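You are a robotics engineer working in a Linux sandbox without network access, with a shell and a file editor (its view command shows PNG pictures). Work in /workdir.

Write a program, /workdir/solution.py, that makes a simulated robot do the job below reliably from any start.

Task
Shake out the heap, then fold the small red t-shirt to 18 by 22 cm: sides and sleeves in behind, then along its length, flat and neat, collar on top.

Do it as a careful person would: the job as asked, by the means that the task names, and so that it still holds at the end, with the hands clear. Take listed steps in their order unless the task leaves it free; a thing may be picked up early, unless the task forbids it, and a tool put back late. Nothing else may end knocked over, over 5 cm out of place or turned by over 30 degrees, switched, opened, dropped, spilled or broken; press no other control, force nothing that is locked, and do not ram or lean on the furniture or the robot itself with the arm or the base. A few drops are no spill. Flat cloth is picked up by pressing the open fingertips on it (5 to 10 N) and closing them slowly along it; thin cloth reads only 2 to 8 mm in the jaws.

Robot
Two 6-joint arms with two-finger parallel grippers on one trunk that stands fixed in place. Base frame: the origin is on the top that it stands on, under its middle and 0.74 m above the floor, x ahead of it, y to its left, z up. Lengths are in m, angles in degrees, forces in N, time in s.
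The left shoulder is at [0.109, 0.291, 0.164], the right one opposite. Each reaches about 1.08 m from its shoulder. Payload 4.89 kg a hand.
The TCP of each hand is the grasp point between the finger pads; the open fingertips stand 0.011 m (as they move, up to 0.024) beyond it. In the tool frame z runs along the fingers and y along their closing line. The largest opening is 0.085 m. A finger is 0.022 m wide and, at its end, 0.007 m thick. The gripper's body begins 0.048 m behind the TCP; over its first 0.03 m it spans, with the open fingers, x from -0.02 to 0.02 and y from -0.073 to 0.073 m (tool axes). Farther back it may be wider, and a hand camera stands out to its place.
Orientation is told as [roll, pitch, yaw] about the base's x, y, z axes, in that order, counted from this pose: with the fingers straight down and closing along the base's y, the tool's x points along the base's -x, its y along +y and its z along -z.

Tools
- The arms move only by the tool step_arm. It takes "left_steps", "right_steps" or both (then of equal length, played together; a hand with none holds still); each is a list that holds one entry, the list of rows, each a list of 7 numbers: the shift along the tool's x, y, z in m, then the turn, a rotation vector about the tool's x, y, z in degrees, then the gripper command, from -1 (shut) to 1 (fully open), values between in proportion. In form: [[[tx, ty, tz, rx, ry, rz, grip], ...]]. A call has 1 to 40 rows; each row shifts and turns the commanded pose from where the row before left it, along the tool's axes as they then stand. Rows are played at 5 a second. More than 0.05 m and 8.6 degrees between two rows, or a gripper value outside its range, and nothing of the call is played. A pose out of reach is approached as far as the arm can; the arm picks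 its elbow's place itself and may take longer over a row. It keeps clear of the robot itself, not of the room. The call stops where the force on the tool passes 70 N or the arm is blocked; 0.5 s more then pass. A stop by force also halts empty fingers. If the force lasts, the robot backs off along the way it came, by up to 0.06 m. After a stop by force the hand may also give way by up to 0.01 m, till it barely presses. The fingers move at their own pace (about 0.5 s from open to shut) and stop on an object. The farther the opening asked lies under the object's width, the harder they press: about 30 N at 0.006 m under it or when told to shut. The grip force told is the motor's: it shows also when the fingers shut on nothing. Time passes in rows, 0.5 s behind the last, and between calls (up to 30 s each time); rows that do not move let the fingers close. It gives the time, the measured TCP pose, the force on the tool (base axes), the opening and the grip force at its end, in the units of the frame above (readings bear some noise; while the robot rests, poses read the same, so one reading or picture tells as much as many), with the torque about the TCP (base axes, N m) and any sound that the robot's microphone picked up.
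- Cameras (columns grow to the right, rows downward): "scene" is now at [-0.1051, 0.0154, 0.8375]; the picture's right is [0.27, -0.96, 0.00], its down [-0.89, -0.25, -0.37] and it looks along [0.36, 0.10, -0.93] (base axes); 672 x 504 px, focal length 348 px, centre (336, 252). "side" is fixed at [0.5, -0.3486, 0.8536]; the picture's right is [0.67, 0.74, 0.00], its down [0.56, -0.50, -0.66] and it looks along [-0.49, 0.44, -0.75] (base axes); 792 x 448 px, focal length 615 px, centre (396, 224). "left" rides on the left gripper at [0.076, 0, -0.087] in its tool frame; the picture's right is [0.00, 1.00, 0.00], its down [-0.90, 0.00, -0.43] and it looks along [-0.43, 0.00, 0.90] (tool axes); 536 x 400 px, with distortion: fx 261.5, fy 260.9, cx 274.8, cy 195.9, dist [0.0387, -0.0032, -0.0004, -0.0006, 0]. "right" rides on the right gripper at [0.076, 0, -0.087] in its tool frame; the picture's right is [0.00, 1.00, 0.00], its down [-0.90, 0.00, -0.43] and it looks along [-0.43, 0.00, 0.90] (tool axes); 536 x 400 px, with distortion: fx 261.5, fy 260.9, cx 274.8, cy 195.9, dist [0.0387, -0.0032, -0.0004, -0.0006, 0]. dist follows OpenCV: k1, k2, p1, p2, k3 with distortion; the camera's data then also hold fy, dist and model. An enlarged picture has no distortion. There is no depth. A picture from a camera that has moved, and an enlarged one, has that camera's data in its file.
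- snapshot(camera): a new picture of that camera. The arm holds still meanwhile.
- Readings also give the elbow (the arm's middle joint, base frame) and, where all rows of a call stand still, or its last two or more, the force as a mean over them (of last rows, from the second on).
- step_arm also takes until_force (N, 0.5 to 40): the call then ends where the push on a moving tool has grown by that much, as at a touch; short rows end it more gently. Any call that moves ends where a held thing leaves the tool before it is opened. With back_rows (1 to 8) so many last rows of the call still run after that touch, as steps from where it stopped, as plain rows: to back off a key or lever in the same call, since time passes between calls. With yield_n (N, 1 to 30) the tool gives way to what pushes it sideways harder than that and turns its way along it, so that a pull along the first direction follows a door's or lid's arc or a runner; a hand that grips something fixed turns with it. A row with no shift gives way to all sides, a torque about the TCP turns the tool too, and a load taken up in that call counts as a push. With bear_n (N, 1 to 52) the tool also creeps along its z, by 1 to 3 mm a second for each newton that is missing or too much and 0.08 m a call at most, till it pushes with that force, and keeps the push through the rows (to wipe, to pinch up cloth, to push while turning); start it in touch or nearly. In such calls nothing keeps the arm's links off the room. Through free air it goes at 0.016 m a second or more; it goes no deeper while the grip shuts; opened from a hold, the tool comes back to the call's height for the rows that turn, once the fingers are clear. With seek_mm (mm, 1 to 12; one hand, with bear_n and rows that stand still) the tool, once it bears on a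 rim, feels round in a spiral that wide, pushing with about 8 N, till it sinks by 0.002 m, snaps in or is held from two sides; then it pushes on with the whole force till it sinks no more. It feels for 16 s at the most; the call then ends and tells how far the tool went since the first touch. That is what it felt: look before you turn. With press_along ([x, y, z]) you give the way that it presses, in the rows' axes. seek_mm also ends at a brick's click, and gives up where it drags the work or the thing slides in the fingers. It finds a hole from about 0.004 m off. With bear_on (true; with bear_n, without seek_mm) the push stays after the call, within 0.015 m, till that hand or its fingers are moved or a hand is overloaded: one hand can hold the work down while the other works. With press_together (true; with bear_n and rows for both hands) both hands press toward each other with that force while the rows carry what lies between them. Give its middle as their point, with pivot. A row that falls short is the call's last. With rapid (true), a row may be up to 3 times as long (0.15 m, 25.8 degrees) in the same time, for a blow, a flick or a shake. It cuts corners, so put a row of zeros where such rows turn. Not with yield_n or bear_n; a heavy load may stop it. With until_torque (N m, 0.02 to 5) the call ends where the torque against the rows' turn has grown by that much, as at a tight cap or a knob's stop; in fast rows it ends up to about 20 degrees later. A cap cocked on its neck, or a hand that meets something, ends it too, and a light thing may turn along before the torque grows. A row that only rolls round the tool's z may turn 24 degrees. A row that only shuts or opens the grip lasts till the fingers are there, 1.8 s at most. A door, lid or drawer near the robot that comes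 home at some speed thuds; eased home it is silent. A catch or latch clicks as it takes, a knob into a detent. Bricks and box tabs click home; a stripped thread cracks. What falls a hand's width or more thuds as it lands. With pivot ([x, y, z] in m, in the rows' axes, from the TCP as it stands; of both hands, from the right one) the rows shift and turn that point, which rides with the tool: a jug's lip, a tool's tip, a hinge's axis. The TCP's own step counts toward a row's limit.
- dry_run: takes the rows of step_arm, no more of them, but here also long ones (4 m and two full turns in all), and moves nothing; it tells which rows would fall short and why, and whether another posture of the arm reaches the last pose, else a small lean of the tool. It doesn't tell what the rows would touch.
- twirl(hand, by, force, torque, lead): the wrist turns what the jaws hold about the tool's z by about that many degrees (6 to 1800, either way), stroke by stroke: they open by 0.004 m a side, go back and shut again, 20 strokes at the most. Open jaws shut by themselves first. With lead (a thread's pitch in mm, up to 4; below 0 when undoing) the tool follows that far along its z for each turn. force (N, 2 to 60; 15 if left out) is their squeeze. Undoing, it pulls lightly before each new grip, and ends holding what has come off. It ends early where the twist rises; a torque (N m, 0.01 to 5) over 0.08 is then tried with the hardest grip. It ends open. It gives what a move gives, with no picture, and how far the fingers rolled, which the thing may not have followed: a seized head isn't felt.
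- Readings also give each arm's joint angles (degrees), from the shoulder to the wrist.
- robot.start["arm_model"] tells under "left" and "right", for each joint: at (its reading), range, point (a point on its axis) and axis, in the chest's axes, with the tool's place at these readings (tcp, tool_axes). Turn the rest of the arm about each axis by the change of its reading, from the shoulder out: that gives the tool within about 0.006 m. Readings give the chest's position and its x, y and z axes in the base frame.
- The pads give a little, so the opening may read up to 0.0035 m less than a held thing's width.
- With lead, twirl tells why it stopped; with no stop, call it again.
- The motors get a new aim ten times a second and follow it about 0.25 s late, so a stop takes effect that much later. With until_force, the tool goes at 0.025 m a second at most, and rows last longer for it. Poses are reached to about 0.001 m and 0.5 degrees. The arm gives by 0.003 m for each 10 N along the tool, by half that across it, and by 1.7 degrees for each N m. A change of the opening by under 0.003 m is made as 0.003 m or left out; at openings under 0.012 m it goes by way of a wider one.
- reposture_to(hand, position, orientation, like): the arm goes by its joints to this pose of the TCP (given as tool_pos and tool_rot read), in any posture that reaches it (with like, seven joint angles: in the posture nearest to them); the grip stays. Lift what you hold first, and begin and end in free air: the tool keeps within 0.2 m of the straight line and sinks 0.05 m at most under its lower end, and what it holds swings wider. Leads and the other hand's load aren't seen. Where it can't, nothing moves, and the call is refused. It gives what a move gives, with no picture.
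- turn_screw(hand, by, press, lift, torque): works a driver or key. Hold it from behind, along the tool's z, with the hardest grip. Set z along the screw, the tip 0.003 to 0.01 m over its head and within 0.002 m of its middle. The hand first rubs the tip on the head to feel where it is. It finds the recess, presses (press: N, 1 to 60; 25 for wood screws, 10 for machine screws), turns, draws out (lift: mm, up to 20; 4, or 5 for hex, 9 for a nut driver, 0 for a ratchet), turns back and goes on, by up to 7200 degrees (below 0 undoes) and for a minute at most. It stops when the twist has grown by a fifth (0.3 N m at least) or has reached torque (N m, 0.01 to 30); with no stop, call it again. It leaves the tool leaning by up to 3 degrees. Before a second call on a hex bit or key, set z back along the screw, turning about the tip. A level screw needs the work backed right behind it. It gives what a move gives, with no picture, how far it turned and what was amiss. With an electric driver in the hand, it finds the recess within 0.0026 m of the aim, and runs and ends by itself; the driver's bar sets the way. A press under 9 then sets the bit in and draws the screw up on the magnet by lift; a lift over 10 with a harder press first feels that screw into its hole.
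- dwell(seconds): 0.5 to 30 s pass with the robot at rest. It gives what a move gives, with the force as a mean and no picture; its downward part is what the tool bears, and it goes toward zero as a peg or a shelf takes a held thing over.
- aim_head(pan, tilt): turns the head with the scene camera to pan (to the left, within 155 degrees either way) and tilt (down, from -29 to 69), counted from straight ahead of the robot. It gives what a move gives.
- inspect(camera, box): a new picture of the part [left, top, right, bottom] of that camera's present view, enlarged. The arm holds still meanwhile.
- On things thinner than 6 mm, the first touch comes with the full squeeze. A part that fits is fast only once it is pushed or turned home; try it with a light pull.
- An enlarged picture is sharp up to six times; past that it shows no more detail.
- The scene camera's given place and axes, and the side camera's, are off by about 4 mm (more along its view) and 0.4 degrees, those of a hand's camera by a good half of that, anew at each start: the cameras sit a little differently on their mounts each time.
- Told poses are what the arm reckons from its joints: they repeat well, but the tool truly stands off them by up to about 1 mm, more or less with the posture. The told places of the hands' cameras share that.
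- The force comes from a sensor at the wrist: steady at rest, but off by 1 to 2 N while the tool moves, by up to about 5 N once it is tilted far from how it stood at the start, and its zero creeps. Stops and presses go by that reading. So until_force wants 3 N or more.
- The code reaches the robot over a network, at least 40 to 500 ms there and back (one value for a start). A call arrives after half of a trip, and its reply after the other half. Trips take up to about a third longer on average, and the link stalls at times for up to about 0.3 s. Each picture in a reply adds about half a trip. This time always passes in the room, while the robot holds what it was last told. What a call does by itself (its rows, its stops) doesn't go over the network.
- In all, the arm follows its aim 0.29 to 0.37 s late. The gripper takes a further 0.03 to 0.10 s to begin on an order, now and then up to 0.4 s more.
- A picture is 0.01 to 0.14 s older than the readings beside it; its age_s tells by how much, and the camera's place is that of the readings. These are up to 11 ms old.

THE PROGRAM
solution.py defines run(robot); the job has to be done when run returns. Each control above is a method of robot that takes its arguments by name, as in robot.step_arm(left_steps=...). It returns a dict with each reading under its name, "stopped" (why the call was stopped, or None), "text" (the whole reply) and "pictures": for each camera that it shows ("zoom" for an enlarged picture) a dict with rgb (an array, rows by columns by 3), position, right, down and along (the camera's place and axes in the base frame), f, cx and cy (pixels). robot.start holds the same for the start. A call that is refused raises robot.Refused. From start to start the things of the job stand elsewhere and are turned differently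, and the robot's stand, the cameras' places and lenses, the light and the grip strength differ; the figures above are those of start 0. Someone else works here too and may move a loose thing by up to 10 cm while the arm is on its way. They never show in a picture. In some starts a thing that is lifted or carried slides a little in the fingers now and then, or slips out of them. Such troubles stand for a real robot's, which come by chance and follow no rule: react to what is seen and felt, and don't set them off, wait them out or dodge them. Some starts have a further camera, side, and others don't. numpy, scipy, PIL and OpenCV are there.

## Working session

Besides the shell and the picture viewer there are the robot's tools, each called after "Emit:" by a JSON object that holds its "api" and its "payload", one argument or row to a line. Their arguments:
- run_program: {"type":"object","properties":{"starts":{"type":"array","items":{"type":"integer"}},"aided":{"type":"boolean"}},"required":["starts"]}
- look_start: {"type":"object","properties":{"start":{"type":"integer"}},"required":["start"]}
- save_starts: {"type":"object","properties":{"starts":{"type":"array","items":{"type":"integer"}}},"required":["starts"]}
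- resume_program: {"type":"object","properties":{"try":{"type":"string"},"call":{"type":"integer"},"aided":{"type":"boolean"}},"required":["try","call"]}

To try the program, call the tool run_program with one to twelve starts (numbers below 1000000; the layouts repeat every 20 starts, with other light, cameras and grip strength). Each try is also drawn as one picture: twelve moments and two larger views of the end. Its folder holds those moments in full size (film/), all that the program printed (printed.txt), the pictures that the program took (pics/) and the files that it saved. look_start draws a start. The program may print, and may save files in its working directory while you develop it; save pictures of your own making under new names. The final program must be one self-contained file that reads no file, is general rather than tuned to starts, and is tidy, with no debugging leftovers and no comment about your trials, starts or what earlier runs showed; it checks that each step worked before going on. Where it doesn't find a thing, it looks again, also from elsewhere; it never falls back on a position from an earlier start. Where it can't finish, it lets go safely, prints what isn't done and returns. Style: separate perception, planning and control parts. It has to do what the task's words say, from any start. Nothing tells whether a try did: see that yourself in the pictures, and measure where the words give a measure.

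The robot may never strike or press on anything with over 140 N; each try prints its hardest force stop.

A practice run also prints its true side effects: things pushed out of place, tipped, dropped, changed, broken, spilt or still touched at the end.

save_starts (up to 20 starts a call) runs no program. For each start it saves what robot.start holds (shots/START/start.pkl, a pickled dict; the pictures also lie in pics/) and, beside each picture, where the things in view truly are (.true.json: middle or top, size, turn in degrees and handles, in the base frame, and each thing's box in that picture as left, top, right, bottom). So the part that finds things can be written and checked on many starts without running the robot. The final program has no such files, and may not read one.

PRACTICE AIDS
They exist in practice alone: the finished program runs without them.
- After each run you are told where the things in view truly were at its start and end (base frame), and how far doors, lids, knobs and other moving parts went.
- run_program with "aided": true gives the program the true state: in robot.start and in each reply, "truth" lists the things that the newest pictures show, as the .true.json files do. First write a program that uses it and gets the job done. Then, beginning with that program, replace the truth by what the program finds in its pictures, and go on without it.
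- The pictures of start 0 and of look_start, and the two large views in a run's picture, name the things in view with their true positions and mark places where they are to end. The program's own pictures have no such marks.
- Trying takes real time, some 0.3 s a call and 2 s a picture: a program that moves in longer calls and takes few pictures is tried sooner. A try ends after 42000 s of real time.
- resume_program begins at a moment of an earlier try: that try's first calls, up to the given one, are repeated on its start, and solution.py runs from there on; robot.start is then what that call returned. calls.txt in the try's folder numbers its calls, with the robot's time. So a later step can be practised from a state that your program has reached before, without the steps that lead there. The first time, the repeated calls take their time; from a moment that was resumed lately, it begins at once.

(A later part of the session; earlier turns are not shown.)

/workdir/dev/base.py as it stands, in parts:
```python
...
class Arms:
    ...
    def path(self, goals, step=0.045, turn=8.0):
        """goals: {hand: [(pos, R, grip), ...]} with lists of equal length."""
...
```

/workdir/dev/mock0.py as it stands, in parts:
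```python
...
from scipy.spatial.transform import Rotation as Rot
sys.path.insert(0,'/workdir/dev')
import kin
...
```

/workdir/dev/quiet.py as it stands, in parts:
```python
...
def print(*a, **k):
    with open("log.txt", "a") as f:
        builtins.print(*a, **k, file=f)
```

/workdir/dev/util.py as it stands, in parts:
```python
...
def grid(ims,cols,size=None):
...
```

Emit:
{"api": "run_program", "payload": {
  "starts": [1,2,3,4,5,7,9,10,11,12,15,17],
  "aided": true
}}

```text
start 1: the program ran to its end; ended at 53 s after 28 calls; force stops 0; side effects: none; picture: runs/006_start1/film.png
truly, at the start (base frame, m): small red t-shirt middle [0.232, 0.052, 0.032], its own corners (two of the hem, then the upper outer ends) [[0.311, 0.056, 0.001], [0.239, 0.047, 0.001], [0.183, 0.15, 0.001], [0.287, -0.025, 0.001]], the middle of its top edge [0.148, 0.074, 0.005], 20% lying open; welcome sign middle [0.617, -0.114, 0.025], turned -90.0 degrees; ironing basket middle [0.472, -0.413, 0.045], turned 2.0 degrees
truly, at the end (base frame, m): small red t-shirt middle [0.379, -0.037, 0.009], its own corners (two of the hem, then the upper outer ends) [[0.232, 0.119, 0.004], [0.512, 0.139, 0.005], [0.539, -0.006, 0.008], [0.179, -0.107, 0.001]], the middle of its top edge [0.375, -0.004, 0.006], 58% lying open; ironing basket middle [0.472, -0.413, 0.045], turned 2.0 degrees; welcome sign middle [0.617, -0.114, 0.025], turned -90.0 degrees

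start 2: the program ran to its end; ended at 52 s after 28 calls; force stops 0; side effects: none; picture: runs/006_start2/film.png
truly, at the start (base frame, m): small red t-shirt middle [0.238, 0.07, 0.032], its own corners (two of the hem, then the upper outer ends) [[0.159, 0.066, 0.001], [0.231, 0.075, 0.001], [0.287, -0.028, 0.001], [0.183, 0.147, 0.001]], the middle of its top edge [0.322, 0.048, 0.005], 20% lying open; welcome sign middle [0.617, -0.114, 0.025], turned -90.0 degrees
truly, at the end (base frame, m): small red t-shirt middle [0.313, 0.245, 0.017], its own corners (two of the hem, then the upper outer ends) [[0.566, 0.265, 0.005], [0.322, 0.222, 0.001], [0.227, 0.132, 0.003], [0.355, 0.267, 0.001]], the middle of its top edge [0.285, 0.303, 0.045], 29% lying open

start 3: the program ran to its end; ended at 61 s after 28 calls; force stops 0; side effects: none; picture: runs/006_start3/film.png
truly, at the start (base frame, m): small red t-shirt middle [0.232, 0.052, 0.032], its own corners (two of the hem, then the upper outer ends) [[0.311, 0.056, 0.001], [0.239, 0.047, 0.001], [0.183, 0.15, 0.001], [0.287, -0.025, 0.001]], the middle of its top edge [0.148, 0.074, 0.005], 20% lying open; welcome sign middle [0.617, -0.114, 0.025], turned -90.0 degrees
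truly, at the end (base frame, m): small red t-shirt middle [0.315, 0.011, 0.011], its own corners (two of the hem, then the upper outer ends) [[0.338, 0.025, 0.002], [0.533, -0.1, 0.004], [0.403, 0.208, 0.006], [0.198, -0.106, 0.007]], the middle of its top edge [0.178, 0.097, 0.002], 59% lying open; welcome sign middle [0.617, -0.114, 0.025], turned -90.0 degrees; ironing basket middle [0.517, -0.411, 0.045], turned 0.0 degrees

start 4: the program ran to its end; ended at 73 s after 28 calls; force stops 0; side effects: none; picture: runs/006_start4/film.png
truly, at the start (base frame, m): small red t-shirt middle [0.238, 0.07, 0.032], its own corners (two of the hem, then the upper outer ends) [[0.159, 0.066, 0.001], [0.231, 0.075, 0.001], [0.287, -0.028, 0.001], [0.183, 0.147, 0.001]], the middle of its top edge [0.322, 0.048, 0.005], 20% lying open; welcome sign middle [0.617, -0.114, 0.025], turned -90.0 degrees; ironing basket middle [0.507, -0.414, 0.045], turned -1.0 degrees
truly, at the end (base frame, m): small red t-shirt middle [0.444, 0.275, 0.014], its own corners (two of the hem, then the upper outer ends) [[0.527, 0.199, 0.009], [0.251, 0.209, 0.002], [0.296, 0.26, 0.017], [0.619, 0.293, 0.005]], the middle of its top edge [0.511, 0.205, 0.011], 36% lying open

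start 5: the program ran to its end; ended at 47 s after 28 calls; force stops 0; side effects: none; picture: runs/006_start5/film.png
truly, at the start (base frame, m): small red t-shirt middle [0.232, 0.052, 0.032], its own corners (two of the hem, then the upper outer ends) [[0.311, 0.056, 0.001], [0.239, 0.047, 0.001], [0.183, 0.15, 0.001], [0.287, -0.025, 0.001]], the middle of its top edge [0.148, 0.074, 0.005], 20% lying open; welcome sign middle [0.617, -0.114, 0.025], turned -90.0 degrees
truly, at the end (base frame, m): small red t-shirt middle [0.177, -0.001, 0.013], its own corners (two of the hem, then the upper outer ends) [[0.176, -0.109, 0.022], [0.148, 0.181, 0.008], [0.33, 0.157, 0.008], [0.188, -0.157, 0.019]], the middle of its top edge [0.275, -0.082, 0.008], 45% lying open

start 7: the program ran to its end; ended at 59 s after 28 calls; force stops 0; side effects: none; picture: runs/006_start7/film.png
truly, at the start (base frame, m): small red t-shirt middle [0.238, 0.07, 0.032], its own corners (two of the hem, then the upper outer ends) [[0.159, 0.066, 0.001], [0.231, 0.075, 0.001], [0.287, -0.028, 0.001], [0.183, 0.147, 0.001]], the middle of its top edge [0.322, 0.048, 0.005], 20% lying open; welcome sign middle [0.617, -0.114, 0.025], turned -90.0 degrees
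truly, at the end (base frame, m): small red t-shirt middle [0.231, 0.002, 0.01], its own corners (two of the hem, then the upper outer ends) [[0.468, 0.036, 0.002], [0.316, -0.107, 0.022], [0.182, -0.194, 0.004], [0.226, 0.232, 0.008]], the middle of its top edge [0.201, 0.04, 0.014], 60% lying open

start 9: the program ran to its end; ended at 61 s after 28 calls; force stops 0; side effects: none; picture: runs/006_start9/film.png
truly, at the start (base frame, m): small red t-shirt middle [0.232, 0.052, 0.032], its own corners (two of the hem, then the upper outer ends) [[0.311, 0.056, 0.001], [0.239, 0.047, 0.001], [0.183, 0.15, 0.001], [0.287, -0.025, 0.001]], the middle of its top edge [0.148, 0.074, 0.005], 20% lying open; welcome sign middle [0.617, -0.114, 0.025], turned -90.0 degrees
truly, at the end (base frame, m): small red t-shirt middle [0.32, 0.013, 0.014], its own corners (two of the hem, then the upper outer ends) [[0.341, -0.018, 0.002], [0.507, -0.112, 0.004], [0.406, 0.208, 0.008], [0.2, -0.071, 0.011]], the middle of its top edge [0.188, 0.09, 0.002], 52% lying open; ironing basket middle [0.517, -0.411, 0.045], turned 0.0 degrees; welcome sign middle [0.617, -0.114, 0.025], turned -90.0 degrees

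start 10: the program ran to its end; ended at 69 s after 28 calls; force stops 0; side effects: none; picture: runs/006_start10/film.png
truly, at the start (base frame, m): small red t-shirt middle [0.288, 0.07, 0.032], its own corners (two of the hem, then the upper outer ends) [[0.209, 0.065, 0.001], [0.281, 0.074, 0.001], [0.337, -0.028, 0.001], [0.233, 0.147, 0.001]], the middle of its top edge [0.372, 0.048, 0.005], 20% lying open; welcome sign middle [0.667, -0.114, 0.025], turned -90.0 degrees; ironing basket middle [0.567, -0.411, 0.045], turned 0.0 degrees
truly, at the end (base frame, m): small red t-shirt middle [0.225, 0.03, 0.013], its own corners (two of the hem, then the upper outer ends) [[0.23, 0.196, 0.001], [0.376, 0.006, 0.003], [0.246, -0.144, 0.009], [0.16, 0.21, 0.011]], the middle of its top edge [0.281, 0.002, 0.028], 47% lying open

start 11: the program ran to its end; ended at 54 s after 28 calls; force stops 0; side effects: none; picture: runs/006_start11/film.png
truly, at the start (base frame, m): small red t-shirt middle [0.232, 0.052, 0.032], its own corners (two of the hem, then the upper outer ends) [[0.311, 0.056, 0.001], [0.239, 0.047, 0.001], [0.183, 0.15, 0.001], [0.287, -0.025, 0.001]], the middle of its top edge [0.148, 0.074, 0.005], 20% lying open; welcome sign middle [0.617, -0.114, 0.025], turned -90.0 degrees; ironing basket middle [0.512, -0.404, 0.045], turned -1.0 degrees
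truly, at the end (base frame, m): small red t-shirt middle [0.482, 0.146, 0.009], its own corners (two of the hem, then the upper outer ends) [[0.323, 0.011, 0.002], [0.368, 0.277, 0.002], [0.483, 0.281, 0.008], [0.546, -0.064, 0.014]], the middle of its top edge [0.423, 0.136, 0.006], 56% lying open; ironing basket middle [0.512, -0.404, 0.045], turned -1.0 degrees; welcome sign middle [0.617, -0.114, 0.025], turned -90.0 degrees

start 12: the program ran to its end; ended at 48 s after 28 calls; force stops 0; side effects: none; picture: runs/006_start12/film.png
truly, at the start (base frame, m): small red t-shirt middle [0.238, 0.07, 0.032], its own corners (two of the hem, then the upper outer ends) [[0.159, 0.066, 0.001], [0.231, 0.075, 0.001], [0.287, -0.028, 0.001], [0.183, 0.147, 0.001]], the middle of its top edge [0.322, 0.048, 0.005], 20% lying open; welcome sign middle [0.617, -0.114, 0.025], turned -90.0 degrees
truly, at the end (base frame, m): small red t-shirt middle [0.517, 0.118, 0.016], its own corners (two of the hem, then the upper outer ends) [[0.553, 0.253, 0.002], [0.392, 0.042, 0.001], [0.514, -0.064, 0.005], [0.491, 0.297, 0.001]], the middle of its top edge [0.592, 0.129, 0.002], 38% lying open; ironing basket middle [0.51, -0.402, 0.045], turned -1.0 degrees; welcome sign middle [0.617, -0.114, 0.025], turned -90.0 degrees

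start 15: the program ran to its end; ended at 58 s after 28 calls; force stops 0; side effects: none; picture: runs/006_start15/film.png
truly, at the start (base frame, m): small red t-shirt middle [0.238, 0.07, 0.032], its own corners (two of the hem, then the upper outer ends) [[0.159, 0.066, 0.001], [0.231, 0.075, 0.001], [0.287, -0.028, 0.001], [0.183, 0.147, 0.001]], the middle of its top edge [0.322, 0.048, 0.005], 20% lying open; welcome sign middle [0.617, -0.114, 0.025], turned -90.0 degrees
truly, at the end (base frame, m): small red t-shirt middle [0.501, 0.11, 0.015], its own corners (two of the hem, then the upper outer ends) [[0.564, 0.261, 0.002], [0.388, 0.057, 0.002], [0.506, -0.054, 0.005], [0.464, 0.268, 0.011]], the middle of its top edge [0.585, 0.121, 0.002], 38% lying open; ironing basket middle [0.517, -0.405, 0.045], turned -1.0 degrees; welcome sign middle [0.617, -0.114, 0.025], turned -90.0 degrees

start 17: the program ran to its end; ended at 53 s after 28 calls; force stops 0; side effects: none; picture: runs/006_start17/film.png
truly, at the start (base frame, m): small red t-shirt middle [0.232, 0.052, 0.032], its own corners (two of the hem, then the upper outer ends) [[0.311, 0.056, 0.001], [0.239, 0.047, 0.001], [0.183, 0.15, 0.001], [0.287, -0.025, 0.001]], the middle of its top edge [0.148, 0.074, 0.005], 20% lying open; welcome sign middle [0.617, -0.114, 0.025], turned -90.0 degrees; ironing basket middle [0.515, -0.411, 0.045], turned 0.0 degrees
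truly, at the end (base frame, m): small red t-shirt middle [0.267, 0.052, 0.012], its own corners (two of the hem, then the upper outer ends) [[0.408, -0.055, 0.01], [0.407, 0.155, 0.002], [0.299, 0.22, 0.005], [0.189, -0.134, 0.021]], the middle of its top edge [0.259, 0.044, 0.002], 57% lying open
```

```bash
cd /workdir; ls runs/006_start1 runs/006_start1/pics | tr '\n' ' '; for s in 1 4; do echo; sed 's/, /,/g; s/ rows//; s/ stopped None \[\]//' runs/006_start$s/log.txt | grep -v "^left_\|^right_\|^chest\|^inspect\|^head" | sed 's/\[[-0-9.,]*\]$//; s/.corners.:\[\[[^o]*top_z/top/' | cut -c1-200; done
```

```text
runs/006_start1: calls.txt film film.png log.txt pics printed.txt solution.py  runs/006_start1/pics: 000_left.json 000_left.png 000_right.json 000_right.png 000_scene.json 000_scene.png 000_side.json 000_side.png 009_scene.json 009_scene.png 011_scene.json 011_scene.png 016_scene.json 016_scene.png 017_zoom.json 017_zoom.png 026_scene.json 026_scene.png 027_zoom.json 027_zoom.png 030_scene.json 030_scene.png 034_scene.json 034_scene.png 035_zoom.json 035_zoom.png 
variant 1 0 0 0 0 1798452128.0383167
TRUTH {'centre': [0.232,0.052,0.032],'corners': [[0.303,-0.048,0.004],[0.333,0.0,0.004],[0.185,0.169,0.008],[0.134,0.096,0.002]],'top_z': 0.111,'own_corners': [[0.311,0.056,0.001],[0.239,0.047,0.001],
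step 14 {} real 17.8 clock 5.0
    left [0.1812,0.1505,0.0336] [0.0,0.0,-59.9] F [0.1,-0.2,0.9] w 0.0406 0.0 
    right [0.2904,-0.038,0.033] [-0.2,0.1,-60.2] F [-0.2,-0.3,0.0] w 0.0402 0.0 
step 2 {} real 29.6 clock 6.2
    left [0.1829,0.1495,0.0249] [-0.1,0.0,-59.9] F [0.0,1.0,4.9] w 0.0406 0.4 
    right [0.2894,-0.038,0.0241] [0.3,-0.2,-59.7] F [-0.2,-0.1,1.0] w 0.0402 0.1 
step 1 {} real 48.9 clock 7.4
    left [0.183,0.1487,0.0266] [-0.2,-0.2,-59.9] F [-2.4,-0.7,10.9] w 0.0039 38.8 
    right [0.2894,-0.0378,0.0256] [0.4,-0.1,-59.7] F [-0.2,0.2,4.2] w 0.0031 38.5 
step 11 {} real 97.2 clock 10.4
    left [0.3599,0.2491,0.4178] [0.0,0.2,-0.3] F [-0.3,-0.3,-0.3] w 0.0039 38.6 
    right [0.3612,-0.1101,0.4187] [-0.1,0.2,-0.2] F [0.0,0.4,-0.7] w 0.0031 38.7 
step 15 {'until_force': 3} real 81.8 clock 13.6 stopped stopped in row 12 (left hand): the force on the tool changed by as much as was asked; the commanded pose now lies on the row's line,as far along
    left [0.3599,0.2955,0.4171] [0.3,0.2,-0.1] F [-0.6,-3.0,0.0] w 0.0039 39.0 
    right [0.3612,-0.1562,0.4185] [-0.1,0.2,-0.3] F [0.6,2.5,-0.5] w 0.0031 39.3 
clock: 13.6
left joints allow a turn about the tool's z of: 
right joints allow a turn about the tool's z of: 
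stopped in row 12 (left hand): the force on the tool changed by as much as was asked; the commanded pose now lies on the row's line,as far along as the tool got
SPAN 0.45170404027416006
TRUTH {'centre': [0.367,0.074,0.319],'corners': [[0.373,-0.156,0.406],[0.386,0.295,0.397],[0.343,0.297,0.4],[0.33,-0.153,0.403]],'top_z': 0.413,'own_corners': [[0.357,-0.062,0.126],[0.384,0.233,0.134]
step 10 {'rapid': True} real 116.4 clock 16.6
    left [0.3598,0.2872,0.4184] [0.4,-0.1,-0.2] F [-0.5,-0.9,-0.4] w 0.0039 39.3 
    right [0.3604,-0.1482,0.4187] [-0.1,0.2,-0.3] F [-0.1,1.2,-0.7] w 0.0031 38.5 
TRUTH {'centre': [0.365,0.074,0.312],'corners': [[0.373,-0.148,0.406],[0.387,0.288,0.399],[0.344,0.289,0.401],[0.329,-0.147,0.402]],'top_z': 0.413,'own_corners': [[0.353,-0.062,0.115],[0.385,0.236,0.1
step 14 {} real 66.9 clock 18.5 stopped stopped in row 5 (right hand): the arm was blocked; the commanded pose is now the measured one 
    left [0.2731,0.3067,0.3562] [0.4,-0.2,-0.2] F [-0.2,-1.0,0.3] w 0.0039 38.4 
    right [0.2761,-0.129,0.3569] [-0.3,0.0,-0.6] F [0.1,1.4,-0.5] w 0.0031 38.6 
clock: 18.5
left joints allow a turn about the tool's z of: 
right joints allow a turn about the tool's z of: 
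the right forearm leant on something,up to 66 N
stops so far: 1
stopped in row 5 (right hand): the arm was blocked; the commanded pose is now the measured one
step 1 {} real 49.9 clock 19.7
    left [0.2735,0.3066,0.3562] [0.4,-0.5,-0.2] F [-0.6,0.4,0.9] w 0.0429 0.0 
    right [0.2762,-0.1292,0.3568] [-0.3,0.0,-0.7] F [-0.3,-0.2,-0.1] w 0.0433 0.0 
step 9 {} real 25.1 clock 22.3
    left [0.4198,0.4202,0.2991] [-0.2,0.1,-0.2] F [-0.2,-0.4,-0.1] w 0.0429 0.0 
    right [0.4999,-0.2797,0.2997] [0.1,0.1,-0.1] F [0.1,0.0,-0.4] w 0.0433 0.0 
TRUTH {'centre': [0.292,0.123,0.02],'corners': [[0.288,-0.103,0.006],[0.301,-0.103,0.003],[0.327,0.322,0.001],[0.255,0.366,0.012]],'top_z': 0.06,'own_corners': [[0.289,-0.031,0.002],[0.313,0.233,0.002
step 11 {} real 32.9 clock 26.0
    left [0.3233,0.2129,0.0338] [-0.1,0.2,-5.0] F [0.2,-0.3,3.1] w 0.0402 0.2 
    right [0.3022,-0.014,0.0345] [0.0,-0.1,-4.9] F [0.1,-0.5,5.2] w 0.0406 0.8 
step 3 {} real 86.6 clock 27.4
    left [0.324,0.214,0.0294] [-0.3,0.2,-5.0] F [-2.4,0.5,20.0] w 0.0413 4.3 
    right [0.3034,-0.0124,0.0286] [0.7,-0.1,-5.4] F [0.3,3.6,16.6] w 0.0425 4.7 
step 1 {} real 477.4 clock 33.2
    left [0.3265,0.2138,0.0312] [0.1,-0.4,-5.3] F [2.1,0.3,22.5] w 0.0035 17.1 
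    right [0.3044,-0.0136,0.0304] [0.8,-0.4,-5.4] F [3.3,0.7,20.3] w 0.0039 38.4 
step 12 {} real 138.5 clock 36.4
    left [0.3799,0.1948,0.5321] [-0.1,0.1,0.1] F [0.2,-3.2,0.1] w 0.0031 16.1 
    right [0.3816,-0.0492,0.532] [-0.6,0.7,-0.1] F [-0.1,3.0,-0.6] w 0.0039 38.9 
step 9 {'until_force': 3} real 44.7 clock 37.7 stopped stopped in row 3 (left hand): the force on the tool changed by as much as was asked; the commanded pose now lies on the row's line,as far along a
    left [0.3798,0.1995,0.532] [-0.5,0.3,0.2] F [-0.2,-4.3,0.0] w 0.0027 39.2 
    right [0.3817,-0.0527,0.5325] [-0.1,0.8,-0.2] F [-0.3,4.3,-0.5] w 0.0039 38.8 
clock: 37.7
left joints allow a turn about the tool's z of: 
right joints allow a turn about the tool's z of: 
stops so far: 1
stopped in row 3 (left hand): the force on the tool changed by as much as was asked; the commanded pose now lies on the row's line,as far along as the tool got
SPAN 0.25220765254052063
step 10 {'rapid': True} real 90.1 clock 40.6
    left [0.379,0.1958,0.5321] [-0.2,0.3,0.2] F [-0.2,-2.6,0.0] w 0.0027 39.0 
    right [0.3826,-0.05,0.5317] [-0.6,0.5,0.1] F [-0.4,3.1,-0.8] w 0.0039 38.4 
TRUTH {'centre': [0.375,0.094,0.422],'corners': [[0.361,-0.088,0.502],[0.414,-0.077,0.466],[0.395,0.231,0.442],[0.325,0.256,0.43]],'top_z': 0.528,'own_corners': [[0.391,-0.05,0.25],[0.378,0.217,0.238]
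step 26 {} real 182.6 clock 47.1
    left [0.4824,-0.118,0.0334] [0.1,0.3,-90.0] F [-2.2,0.4,1.0] w 0.0027 38.7 
    right [0.2387,-0.1196,0.036] [0.1,-0.1,-90.2] F [2.5,0.8,0.9] w 0.0035 39.1 
TRUTH {'centre': [0.382,-0.036,0.009],'corners': [[0.174,-0.12,0.009],[0.555,-0.058,0.016],[0.52,0.14,0.011],[0.231,0.121,0.015]],'top_z': 0.04,'own_corners': [[0.234,0.12,0.004],[0.511,0.139,0.005],[
step 1 {} real 36.2 clock 49.0
    left [0.4836,-0.1176,0.0341] [0.1,0.2,-90.0] F [0.1,0.3,1.0] w 0.0429 0.0 
    right [0.2374,-0.1211,0.0346] [0.2,-0.2,-90.1] F [0.0,0.2,0.1] w 0.0429 0.0 
step 15 {} real 19.5 clock 52.8
    left [0.4211,0.4199,0.2999] [-0.3,0.0,-0.1] F [-0.4,-0.2,0.0] w 0.0429 0.0 
    right [0.5015,-0.2791,0.2996] [0.0,0.3,0.1] F [0.0,-0.1,-0.1] w 0.0429 0.1 
TRUTH {'centre': [0.379,-0.037,0.009],'corners': [[0.164,-0.122,0.011],[0.508,-0.112,0.008],[0.52,0.138,0.012],[0.228,0.12,0.015]],'top_z': 0.04,'own_corners': [[0.232,0.119,0.004],[0.512,0.139,0.005]
end 1798453821.6446662

variant 4 1 1 0 0 1798452165.4950187
TRUTH {'centre': [0.238,0.07,0.032],'corners': [[0.286,-0.047,0.008],[0.336,0.026,0.002],[0.167,0.17,0.004],[0.137,0.121,0.004]],'top_z': 0.111,'own_corners': [[0.159,0.066,0.001],[0.231,0.075,0.001],
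step 12 {} real 20.7 clock 4.3
    left [0.1791,0.1609,0.0332] [-0.1,0.0,-59.9] F [0.0,-0.4,0.4] w 0.0403 0.2 
    right [0.2878,-0.0276,0.034] [0.0,-0.1,-60.0] F [-0.3,-0.3,0.8] w 0.0403 0.0 
step 2 {} real 36.4 clock 5.5
    left [0.1807,0.1597,0.0241] [-0.1,0.0,-59.9] F [0.1,-0.9,0.9] w 0.0403 0.3 
    right [0.2884,-0.0273,0.025] [0.2,-0.1,-60.0] F [-0.4,-0.7,4.7] w 0.0403 0.3 
step 5 {} real 1050.8 clock 31.2
    left [0.1808,0.1595,0.0262] [-0.1,-0.1,-60.3] F [-0.2,-0.6,-0.1] w 0.0033 41.2 
    right [0.2886,-0.0272,0.0269] [0.1,0.3,-60.0] F [-0.4,-1.1,5.5] w 0.0059 6.0 
step 11 {} real 116.6 clock 34.4
    left [0.3591,0.2488,0.4204] [0.1,-0.3,0.0] F [0.0,-0.4,-0.9] w 0.0033 41.4 
    right [0.3597,-0.1092,0.4189] [-0.3,0.1,0.0] F [0.2,0.0,-0.4] w 0.0036 42.4 
step 15 {'until_force': 3} real 95.6 clock 37.4 stopped stopped in row 12 (left hand): the force on the tool changed by as much as was asked; the commanded pose now lies on the row's line,as far along
    left [0.3582,0.2923,0.4203] [0.0,-0.3,0.0] F [-0.3,-1.7,0.0] w 0.0033 41.7 
    right [0.3595,-0.1531,0.4184] [-0.2,0.1,-0.1] F [-0.1,2.0,-0.2] w 0.004 42.9 
clock: 37.4
left joints allow a turn about the tool's z of: 
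right joints allow a turn about the tool's z of: 
stopped in row 12 (left hand): the force on the tool changed by as much as was asked; the commanded pose now lies on the row's line,as far along as the tool got
SPAN 0.4454059496683896
TRUTH {'centre': [0.352,0.065,0.317],'corners': [[0.376,-0.154,0.398],[0.389,0.287,0.395],[0.345,0.292,0.405],[0.333,-0.156,0.398]],'top_z': 0.415,'own_corners': [[0.364,0.202,0.124],[0.326,-0.091,0.1
step 10 {'rapid': True} real 84.8 clock 40.3
    left [0.3587,0.2847,0.4207] [0.1,-0.3,0.1] F [-0.9,-2.0,-0.4] w 0.0033 41.8 
    right [0.3587,-0.1454,0.4189] [-0.3,0.1,0.0] F [-0.1,1.1,-0.6] w 0.0036 42.3 
TRUTH {'centre': [0.353,0.065,0.31],'corners': [[0.375,-0.146,0.399],[0.39,0.282,0.394],[0.345,0.285,0.405],[0.332,-0.148,0.398]],'top_z': 0.415,'own_corners': [[0.367,0.203,0.114],[0.325,-0.094,0.122
step 14 {} real 54.2 clock 42.0 stopped stopped in row 5 (right hand): the arm was blocked; the commanded pose is now the measured one 
    left [0.2726,0.3047,0.3521] [0.1,-0.4,0.1] F [-0.3,-1.4,0.0] w 0.0033 41.7 
    right [0.2752,-0.126,0.3545] [-0.6,0.1,-0.3] F [0.5,0.9,-0.3] w 0.0036 42.5 
clock: 42.0
left joints allow a turn about the tool's z of: 
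right joints allow a turn about the tool's z of: 
the right forearm leant on something,up to 51 N
stops so far: 1
stopped in row 5 (right hand): the arm was blocked; the commanded pose is now the measured one
step 1 {} real 33.7 clock 43.3
    left [0.2735,0.3048,0.3537] [0.0,-0.3,0.1] F [-0.4,0.0,-1.2] w 0.0432 0.0 
    right [0.2753,-0.1262,0.3543] [-0.6,0.1,-0.4] F [0.2,-0.4,0.0] w 0.0429 0.0 
step 9 {} real 13.3 clock 45.9
    left [0.4198,0.4199,0.3005] [-0.1,-0.2,0.1] F [0.4,-0.7,0.4] w 0.0432 0.0 
    right [0.5,-0.2797,0.3004] [0.0,0.1,0.2] F [-0.3,-0.3,-0.2] w 0.0429 0.0 
TRUTH {'centre': [0.3,0.15,0.019],'corners': [[0.346,-0.051,0.013],[0.317,0.353,0.001],[0.258,0.378,0.006],[0.263,-0.028,0.002]],'top_z': 0.061,'own_corners': [[0.309,0.214,0.003],[0.273,-0.032,0.001]
step 14 {} real 25.5 clock 49.7
    left [0.3249,0.1988,0.0349] [-0.2,-0.2,-98.7] F [-0.2,-0.1,6.6] w 0.0403 0.9 
    right [0.294,-0.0218,0.0328] [-0.1,0.2,81.6] F [0.0,-0.5,0.2] w 0.0396 0.0 
step 3 {} real 35.6 clock 51.1
    left [0.3248,0.1993,0.0314] [-0.8,0.1,-98.4] F [-5.3,0.3,28.8] w 0.0419 6.1 
    right [0.2927,-0.0229,0.026] [0.1,-0.5,81.5] F [0.2,-0.5,5.8] w 0.0399 0.8 
step 5 {} real 232.7 clock 58.9
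    left [0.3255,0.1997,0.0296] [0.2,0.1,-98.1] F [-4.5,0.3,23.3] w 0.0063 8.2 
    right [0.2923,-0.0226,0.0282] [-0.2,-0.5,81.6] F [-0.6,-0.6,5.9] w 0.0043 43.1 
step 12 {} real 68.3 clock 62.0
    left [0.3789,0.1951,0.5339] [-0.2,0.1,-89.9] F [-0.8,-0.6,-0.3] w 0.0036 42.8 
    right [0.3812,-0.0535,0.537] [0.1,0.1,89.9] F [-0.3,-0.1,0.0] w 0.0043 42.9 
step 9 {'until_force': 3} real 30.5 clock 63.7 stopped stopped in row 6 (left hand): the force on the tool changed by as much as was asked; the commanded pose now lies on the row's line,as far along a
    left [0.3799,0.2089,0.5333] [-0.2,0.0,-89.9] F [0.0,-2.0,-0.3] w 0.0036 42.4 
    right [0.3811,-0.067,0.5368] [0.0,0.0,89.9] F [-0.5,0.9,0.1] w 0.0043 42.9 
clock: 63.7
left joints allow a turn about the tool's z of: 
right joints allow a turn about the tool's z of: 
stops so far: 1
stopped in row 6 (left hand): the force on the tool changed by as much as was asked; the commanded pose now lies on the row's line,as far along as the tool got
SPAN 0.27592480859828467
step 10 {'rapid': True} real 42.5 clock 66.5
    left [0.3798,0.2051,0.5336] [-0.2,0.1,-89.9] F [-0.5,-1.3,-0.5] w 0.0036 42.7 
    right [0.3812,-0.0631,0.537] [0.0,0.0,89.9] F [-0.2,0.1,-0.2] w 0.0043 42.8 
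TRUTH {'centre': [0.375,0.12,0.466],'corners': [[0.323,-0.029,0.465],[0.41,-0.077,0.51],[0.381,0.285,0.359],[0.325,0.278,0.364]],'top_z': 0.537,'own_corners': [[0.406,0.211,0.483],[0.385,-0.06,0.488],
step 26 {} real 52.8 clock 70.0
    left [0.4931,0.2676,0.4639] [-0.3,0.4,-177.9] F [-0.6,-0.6,-0.1] w 0.0033 43.3 
    right [0.2249,0.2695,0.4595] [-0.3,0.1,0.2] F [0.7,-1.2,0.5] w 0.004 42.9 
TRUTH {'centre': [0.41,0.274,0.392],'corners': [[0.21,0.242,0.428],[0.574,0.262,0.289],[0.573,0.318,0.293],[0.262,0.33,0.39]],'top_z': 0.46,'own_corners': [[0.498,0.241,0.415],[0.23,0.267,0.41],[0.223
step 1 {} real 14.3 clock 71.5
    left [0.493,0.2675,0.4637] [-0.3,0.3,-177.9] F [-0.2,-0.4,0.4] w 0.0422 0.1 
    right [0.2248,0.2693,0.459] [-0.4,0.1,0.2] F [-0.3,-0.8,0.4] w 0.0432 0.1 
step 25 {} real 3.4 clock 72.6
    left [0.4925,0.2675,0.5043] [-0.3,0.4,-177.9] F [-0.5,-0.2,-0.8] w 0.0422 0.0 
    right [0.2249,0.2683,0.4814] [0.1,0.1,0.3] F [-0.4,-0.6,0.1] w 0.0432 0.0 
TRUTH {'centre': [0.444,0.275,0.014],'corners': [[0.614,0.255,0.005],[0.642,0.296,0.011],[0.301,0.355,0.019],[0.251,0.209,0.002]],'top_z': 0.052,'own_corners': [[0.527,0.199,0.009],[0.251,0.209,0.002]
end 1798454201.2897303
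```

```bash
cd /workdir; cat > dev/sheet.py <<'EOF'
import sys,glob; sys.path.insert(0,'/workdir/dev')
from util import *
# sheet.py run starts(comma) kind indices(comma) cols w h
run,starts,kind,idx=sys.argv[1:5]; cols,w,h=map(int,sys.argv[5:8])
ims=[]
for s in starts.split(','):
    fs=sorted(glob.glob(f'/workdir/runs/{run}_start{s}/pics/*{kind}.png'))
    for i in (range(len(fs)) if idx=='all' else map(int,idx.split(','))):
        if -len(fs)<=i<len(fs):
            im=cv2.imread(fs[i])
            if len(sys.argv)>8:
                l,t,r,b=map(int,sys.argv[8].split(',')); im=im[t:b,l:r].copy()
            cv2.putText(im,f'{s}:{fs[i].split("/")[-1][:3]}',(5,25),0,im.shape[1]/700,(0,255,0),2); ims.append(im)
        else: ims.append(np.zeros((h,w,3),np.uint8))
cv2.imwrite('/workdir/dev/v.jpg',grid(ims,cols,(w,h)),[1,88])
EOF
python3 dev/sheet.py 006 1,2,3,4,5,7,9,10,11,12,15,17 zoom 0 4 480 360
```

```text
(no output)
```

View /workdir/dev/v.jpg

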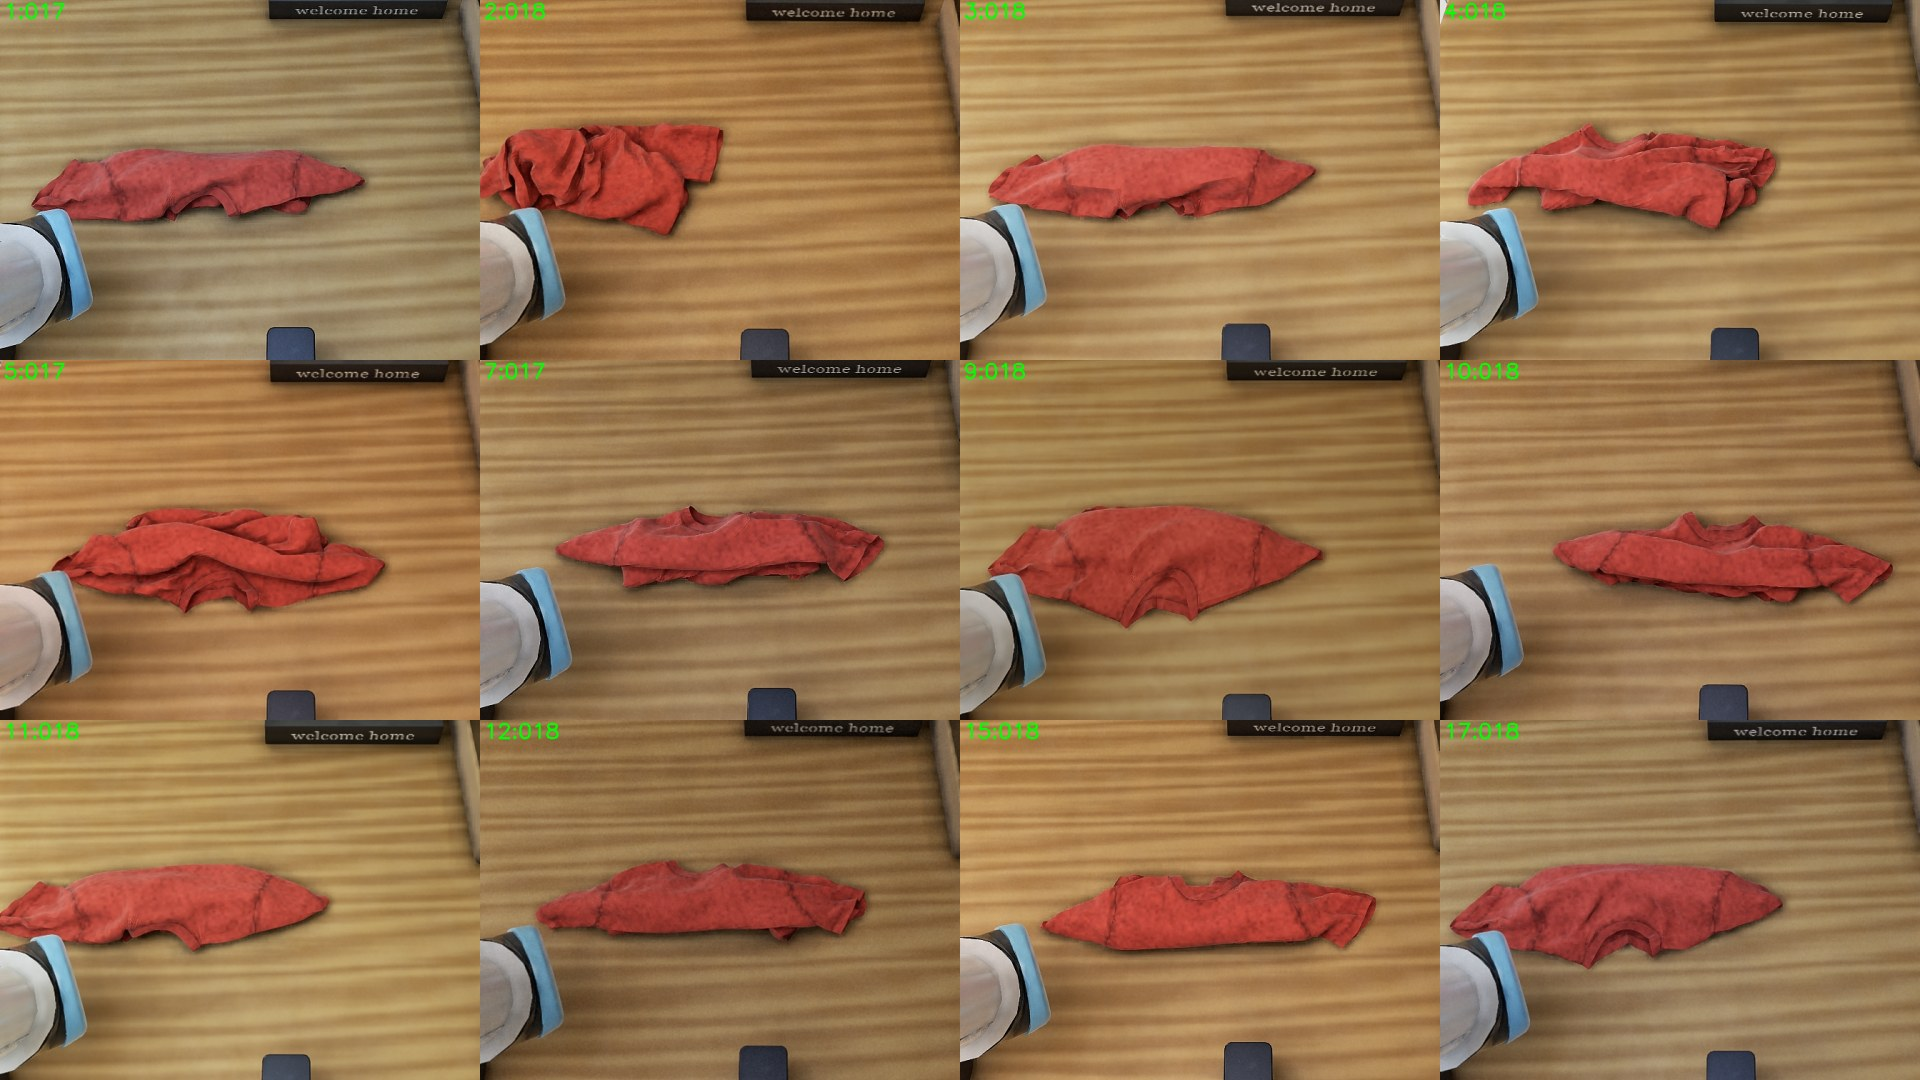

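```bash
cd /workdir; python3 - <<'EOF'
import re
for s in (1,2,11,3,4,9,10,15,17,5,7,12):
    L=open(f'runs/006_start{s}/log.txt').read().split('\n')
    print(L[0][:20], [l for l in L if 'leant' in l or 'SPAN' in l or 'slip' in l or 'left the' in l])
    st=[(i,l) for i,l in enumerate(L) if l.startswith('step')]
    clk=[float(re.search(r'clock ([\d.]+)',l).group(1)) for i,l in st]
    for k in (2,11):
        i,l=st[k]
        f=lambda x:re.search(r'\[[^\]]*, ([-\d.]+)\].*F \[.*, ([-\d.]+)\] w ([\d.]+) ([\d.]+)',x).groups()
        print('   ',l[5:40],'dt %.1f'%(clk[k]-clk[k-1]),'before',[f(L[st[k-1][0]+j])[1] for j in(1,2)],f(L[i+1])[1:],f(L[i+2])[1:],'next',[f(L[st[k+1][0]+j])[2:] for j in (1,2)])
EOF
python3 dev/sheet.py 006 1,2,3,4,5,7,9,10,11,12,15,17 scene 2 4 480 360 130,0,570,330
```

```text
variant 1 0 0 0 0 17 ['SPAN 0.45170404027416006', 'the right forearm leant on something, up to 66 N', 'SPAN 0.25220765254052063']
    1 rows {} real 48.9 clock 7.4 stopp dt 1.2 before ['4.9', '1.0'] ('10.9', '0.0039', '38.8') ('4.2', '0.0031', '38.5') next [('0.0039', '38.6'), ('0.0031', '38.7')]
    1 rows {} real 477.4 clock 33.2 sto dt 5.8 before ['20.0', '16.6'] ('22.5', '0.0035', '17.1') ('20.3', '0.0039', '38.4') next [('0.0031', '16.1'), ('0.0039', '38.9')]
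variant 2 0 1 0 1 17 ['SPAN 0.43451606414492894', 'the right forearm leant on something, up to 63 N', 'SPAN 0.3298389607065848']
    1 rows {} real 194.1 clock 11.7 sto dt 5.7 before ['2.5', '3.9'] ('1.6', '0.0036', '12.9') ('6.3', '0.004', '42.8') next [('0.0036', '13.1'), ('0.004', '42.4')]
    1 rows {} real 273.1 clock 36.9 sto dt 5.8 before ['6.2', '9.4'] ('2.9', '0.0016', '42.9') ('9.2', '0.004', '12.4') next [('0.0016', '42.9'), ('0.0036', '11.5')]
variant 11 0 2 2 1 1 ['SPAN 0.45581936115088395', 'the right forearm leant on something, up to 52 N', 'SPAN 0.2610077585053747']
    1 rows {} real 208.5 clock 12.1 sto dt 5.7 before ['4.5', '0.5'] ('8.2', '0.0041', '40.4') ('2.2', '0.0036', '15.4') next [('0.0041', '40.7'), ('0.0036', '15.2')]
    1 rows {} real 464.7 clock 36.7 sto dt 5.7 before ['20.6', '17.2'] ('28.6', '0.0036', '40.7') ('23.1', '0.0052', '8.0') next [('0.0036', '40.5'), ('0.0043', '4.9')]
variant 3 1 0 0 1 17 ['SPAN 0.4650043010553773', 'the right forearm leant on something, up to 68 N', 'SPAN 0.3291701231886029', 'the right forearm leant on something, up to 22 N']
    5 rows {} real 314.5 clock 14.1 sto dt 8.1 before ['4.9', '1.1'] ('4.1', '0.0068', '2.6') ('0.4', '0.0032', '21.1') next [('0.004', '21.1'), ('0.0032', '20.4')]
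    5 rows {} real 363.0 clock 41.4 sto dt 7.6 before ['1.8', '11.0'] ('-0.4', '0.0028', '19.3') ('9.9', '0.0072', '3.1') next [('0.0028', '19.1'), ('0.0032', '20.6')]
variant 4 1 1 0 0 17 ['SPAN 0.4454059496683896', 'the right forearm leant on something, up to 51 N', 'SPAN 0.27592480859828467']
    5 rows {} real 1050.8 clock 31.2 st dt 25.7 before ['0.9', '4.7'] ('-0.1', '0.0033', '41.2') ('5.5', '0.0059', '6.0') next [('0.0033', '41.4'), ('0.0036', '42.4')]
    5 rows {} real 232.7 clock 58.9 sto dt 7.8 before ['28.8', '5.8'] ('23.3', '0.0063', '8.2') ('5.9', '0.0043', '43.1') next [('0.0036', '42.8'), ('0.0043', '42.9')]
variant 9 1 2 0 1 17 ['SPAN 0.45340302160440005', 'the right forearm leant on something, up to 78 N', 'SPAN 0.2708642649003371']
    5 rows {} real 413.4 clock 17.7 sto dt 12.2 before ['5.6', '2.1'] ('6.8', '0.0042', '32.7') ('2.5', '0.003', '33.2') next [('0.0042', '32.8'), ('0.003', '32.8')]
    5 rows {} real 102.4 clock 40.1 sto dt 2.3 before ['8.2', '14.4'] ('6.2', '0.0019', '32.6') ('11.6', '0.0011', '33.1') next [('0.0019', '32.9'), ('0.0011', '33.2')]
variant 10 1 2 1 0 1 ['SPAN 0.4622103092749013', 'the right forearm leant on something, up to 51 N', 'SPAN 0.2719890255138983', 'the right forearm leant on something, up to 114 N']
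    5 rows {} real 301.6 clock 15.0 sto dt 7.9 before ['1.2', '3.9'] ('0.8', '0.0036', '17.7') ('2.9', '0.0076', '2.5') next [('0.0036', '17.7'), ('0.004', '23.3')]
    5 rows {} real 468.2 clock 46.6 sto dt 7.3 before ['13.6', '24.0'] ('12.3', '0.0076', '19.8') ('25.3', '0.0076', '8.8') next [('0.0073', '18.7'), ('0.005', '2.8')]
variant 15 1 0 2 1 1 ['SPAN 0.45890004358247777', 'the right forearm leant on something, up to 71 N', 'SPAN 0.2555026614342794']
    5 rows {} real 251.0 clock 13.8 sto dt 7.6 before ['2.7', '2.7'] ('2.7', '0.0033', '21.7') ('3.9', '0.0075', '3.2') next [('0.0033', '22.1'), ('0.0045', '19.7')]
    5 rows {} real 514.4 clock 40.8 sto dt 7.8 before ['10.5', '22.0'] ('10.9', '0.0048', '13.4') ('25.4', '0.0075', '10.1') next [('0.0045', '21.8'), ('0.0045', '22.2')]
variant 17 1 1 1 1 1 ['SPAN 0.4532167803601274', 'the right forearm leant on something, up to 62 N', 'SPAN 0.29560143775022474', 'the right forearm leant on something, up to 92 N']
    5 rows {} real 304.7 clock 13.5 sto dt 7.8 before ['3.5', '1.0'] ('3.2', '0.0073', '2.1') ('0.3', '0.0031', '22.8') next [('0.0039', '23.7'), ('0.0031', '22.8')]
    5 rows {} real 130.0 clock 35.4 sto dt 2.6 before ['20.1', '11.7'] ('12.0', '0.002', '13.9') ('10.6', '0.0017', '25.0') next [('0.002', '13.2'), ('0.0017', '24.9')]
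variant 5 2 0 1 0 17 ['SPAN 0.457201979435785', 'the right forearm leant on something, up to 55 N', 'SPAN 0.26650075046798655', 'the right forearm leant on something, up to 46 N']
    4 rows {'bear_n': 6} real 120.1 clo dt 3.3 before ['5.0', '1.3'] ('6.6', '0.004', '25.7') ('5.3', '0.0035', '15.6') next [('0.004', '25.4'), ('0.0035', '16.3')]
    4 rows {'bear_n': 6} real 150.4 clo dt 2.8 before ['5.6', '6.8'] ('6.2', '0.0032', '25.8') ('5.3', '0.0035', '25.9') next [('0.0032', '25.9'), ('0.0035', '25.6')]
variant 7 2 1 1 1 17 ['SPAN 0.4541035234393144', 'the right forearm leant on something, up to 76 N', 'SPAN 0.2972255204386057', 'the right forearm leant on something, up to 86 N']
    4 rows {'bear_n': 6} real 121.7 clo dt 3.7 before ['2.5', '3.0'] ('14.6', '0.0036', '18.0') ('5.2', '0.0048', '18.0') next [('0.0036', '17.8'), ('0.0045', '16.6')]
    4 rows {'bear_n': 6} real 512.9 clo dt 8.2 before ['10.6', '11.4'] ('6.8', '0.0033', '28.1') ('8.4', '0.006', '16.0') next [('0.0033', '28.1'), ('0.0051', '27.6')]
variant 12 2 2 2 0 1 ['SPAN 0.4481216464309664', 'the right forearm leant on something, up to 51 N', 'SPAN 0.26110497888780293']
    4 rows {'bear_n': 6} real 165.3 clo dt 5.1 before ['0.4', '2.8'] ('4.7', '0.0032', '31.5') ('7.2', '0.0043', '30.2') next [('0.0032', '32.0'), ('0.0041', '29.4')]
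    4 rows {'bear_n': 6} real 243.9 clo dt 2.7 before ['20.4', '19.6'] ('6.1', '0.0043', '41.7') ('7.5', '0.0043', '41.7') next [('0.0043', '41.6'), ('0.0043', '41.4')]
```

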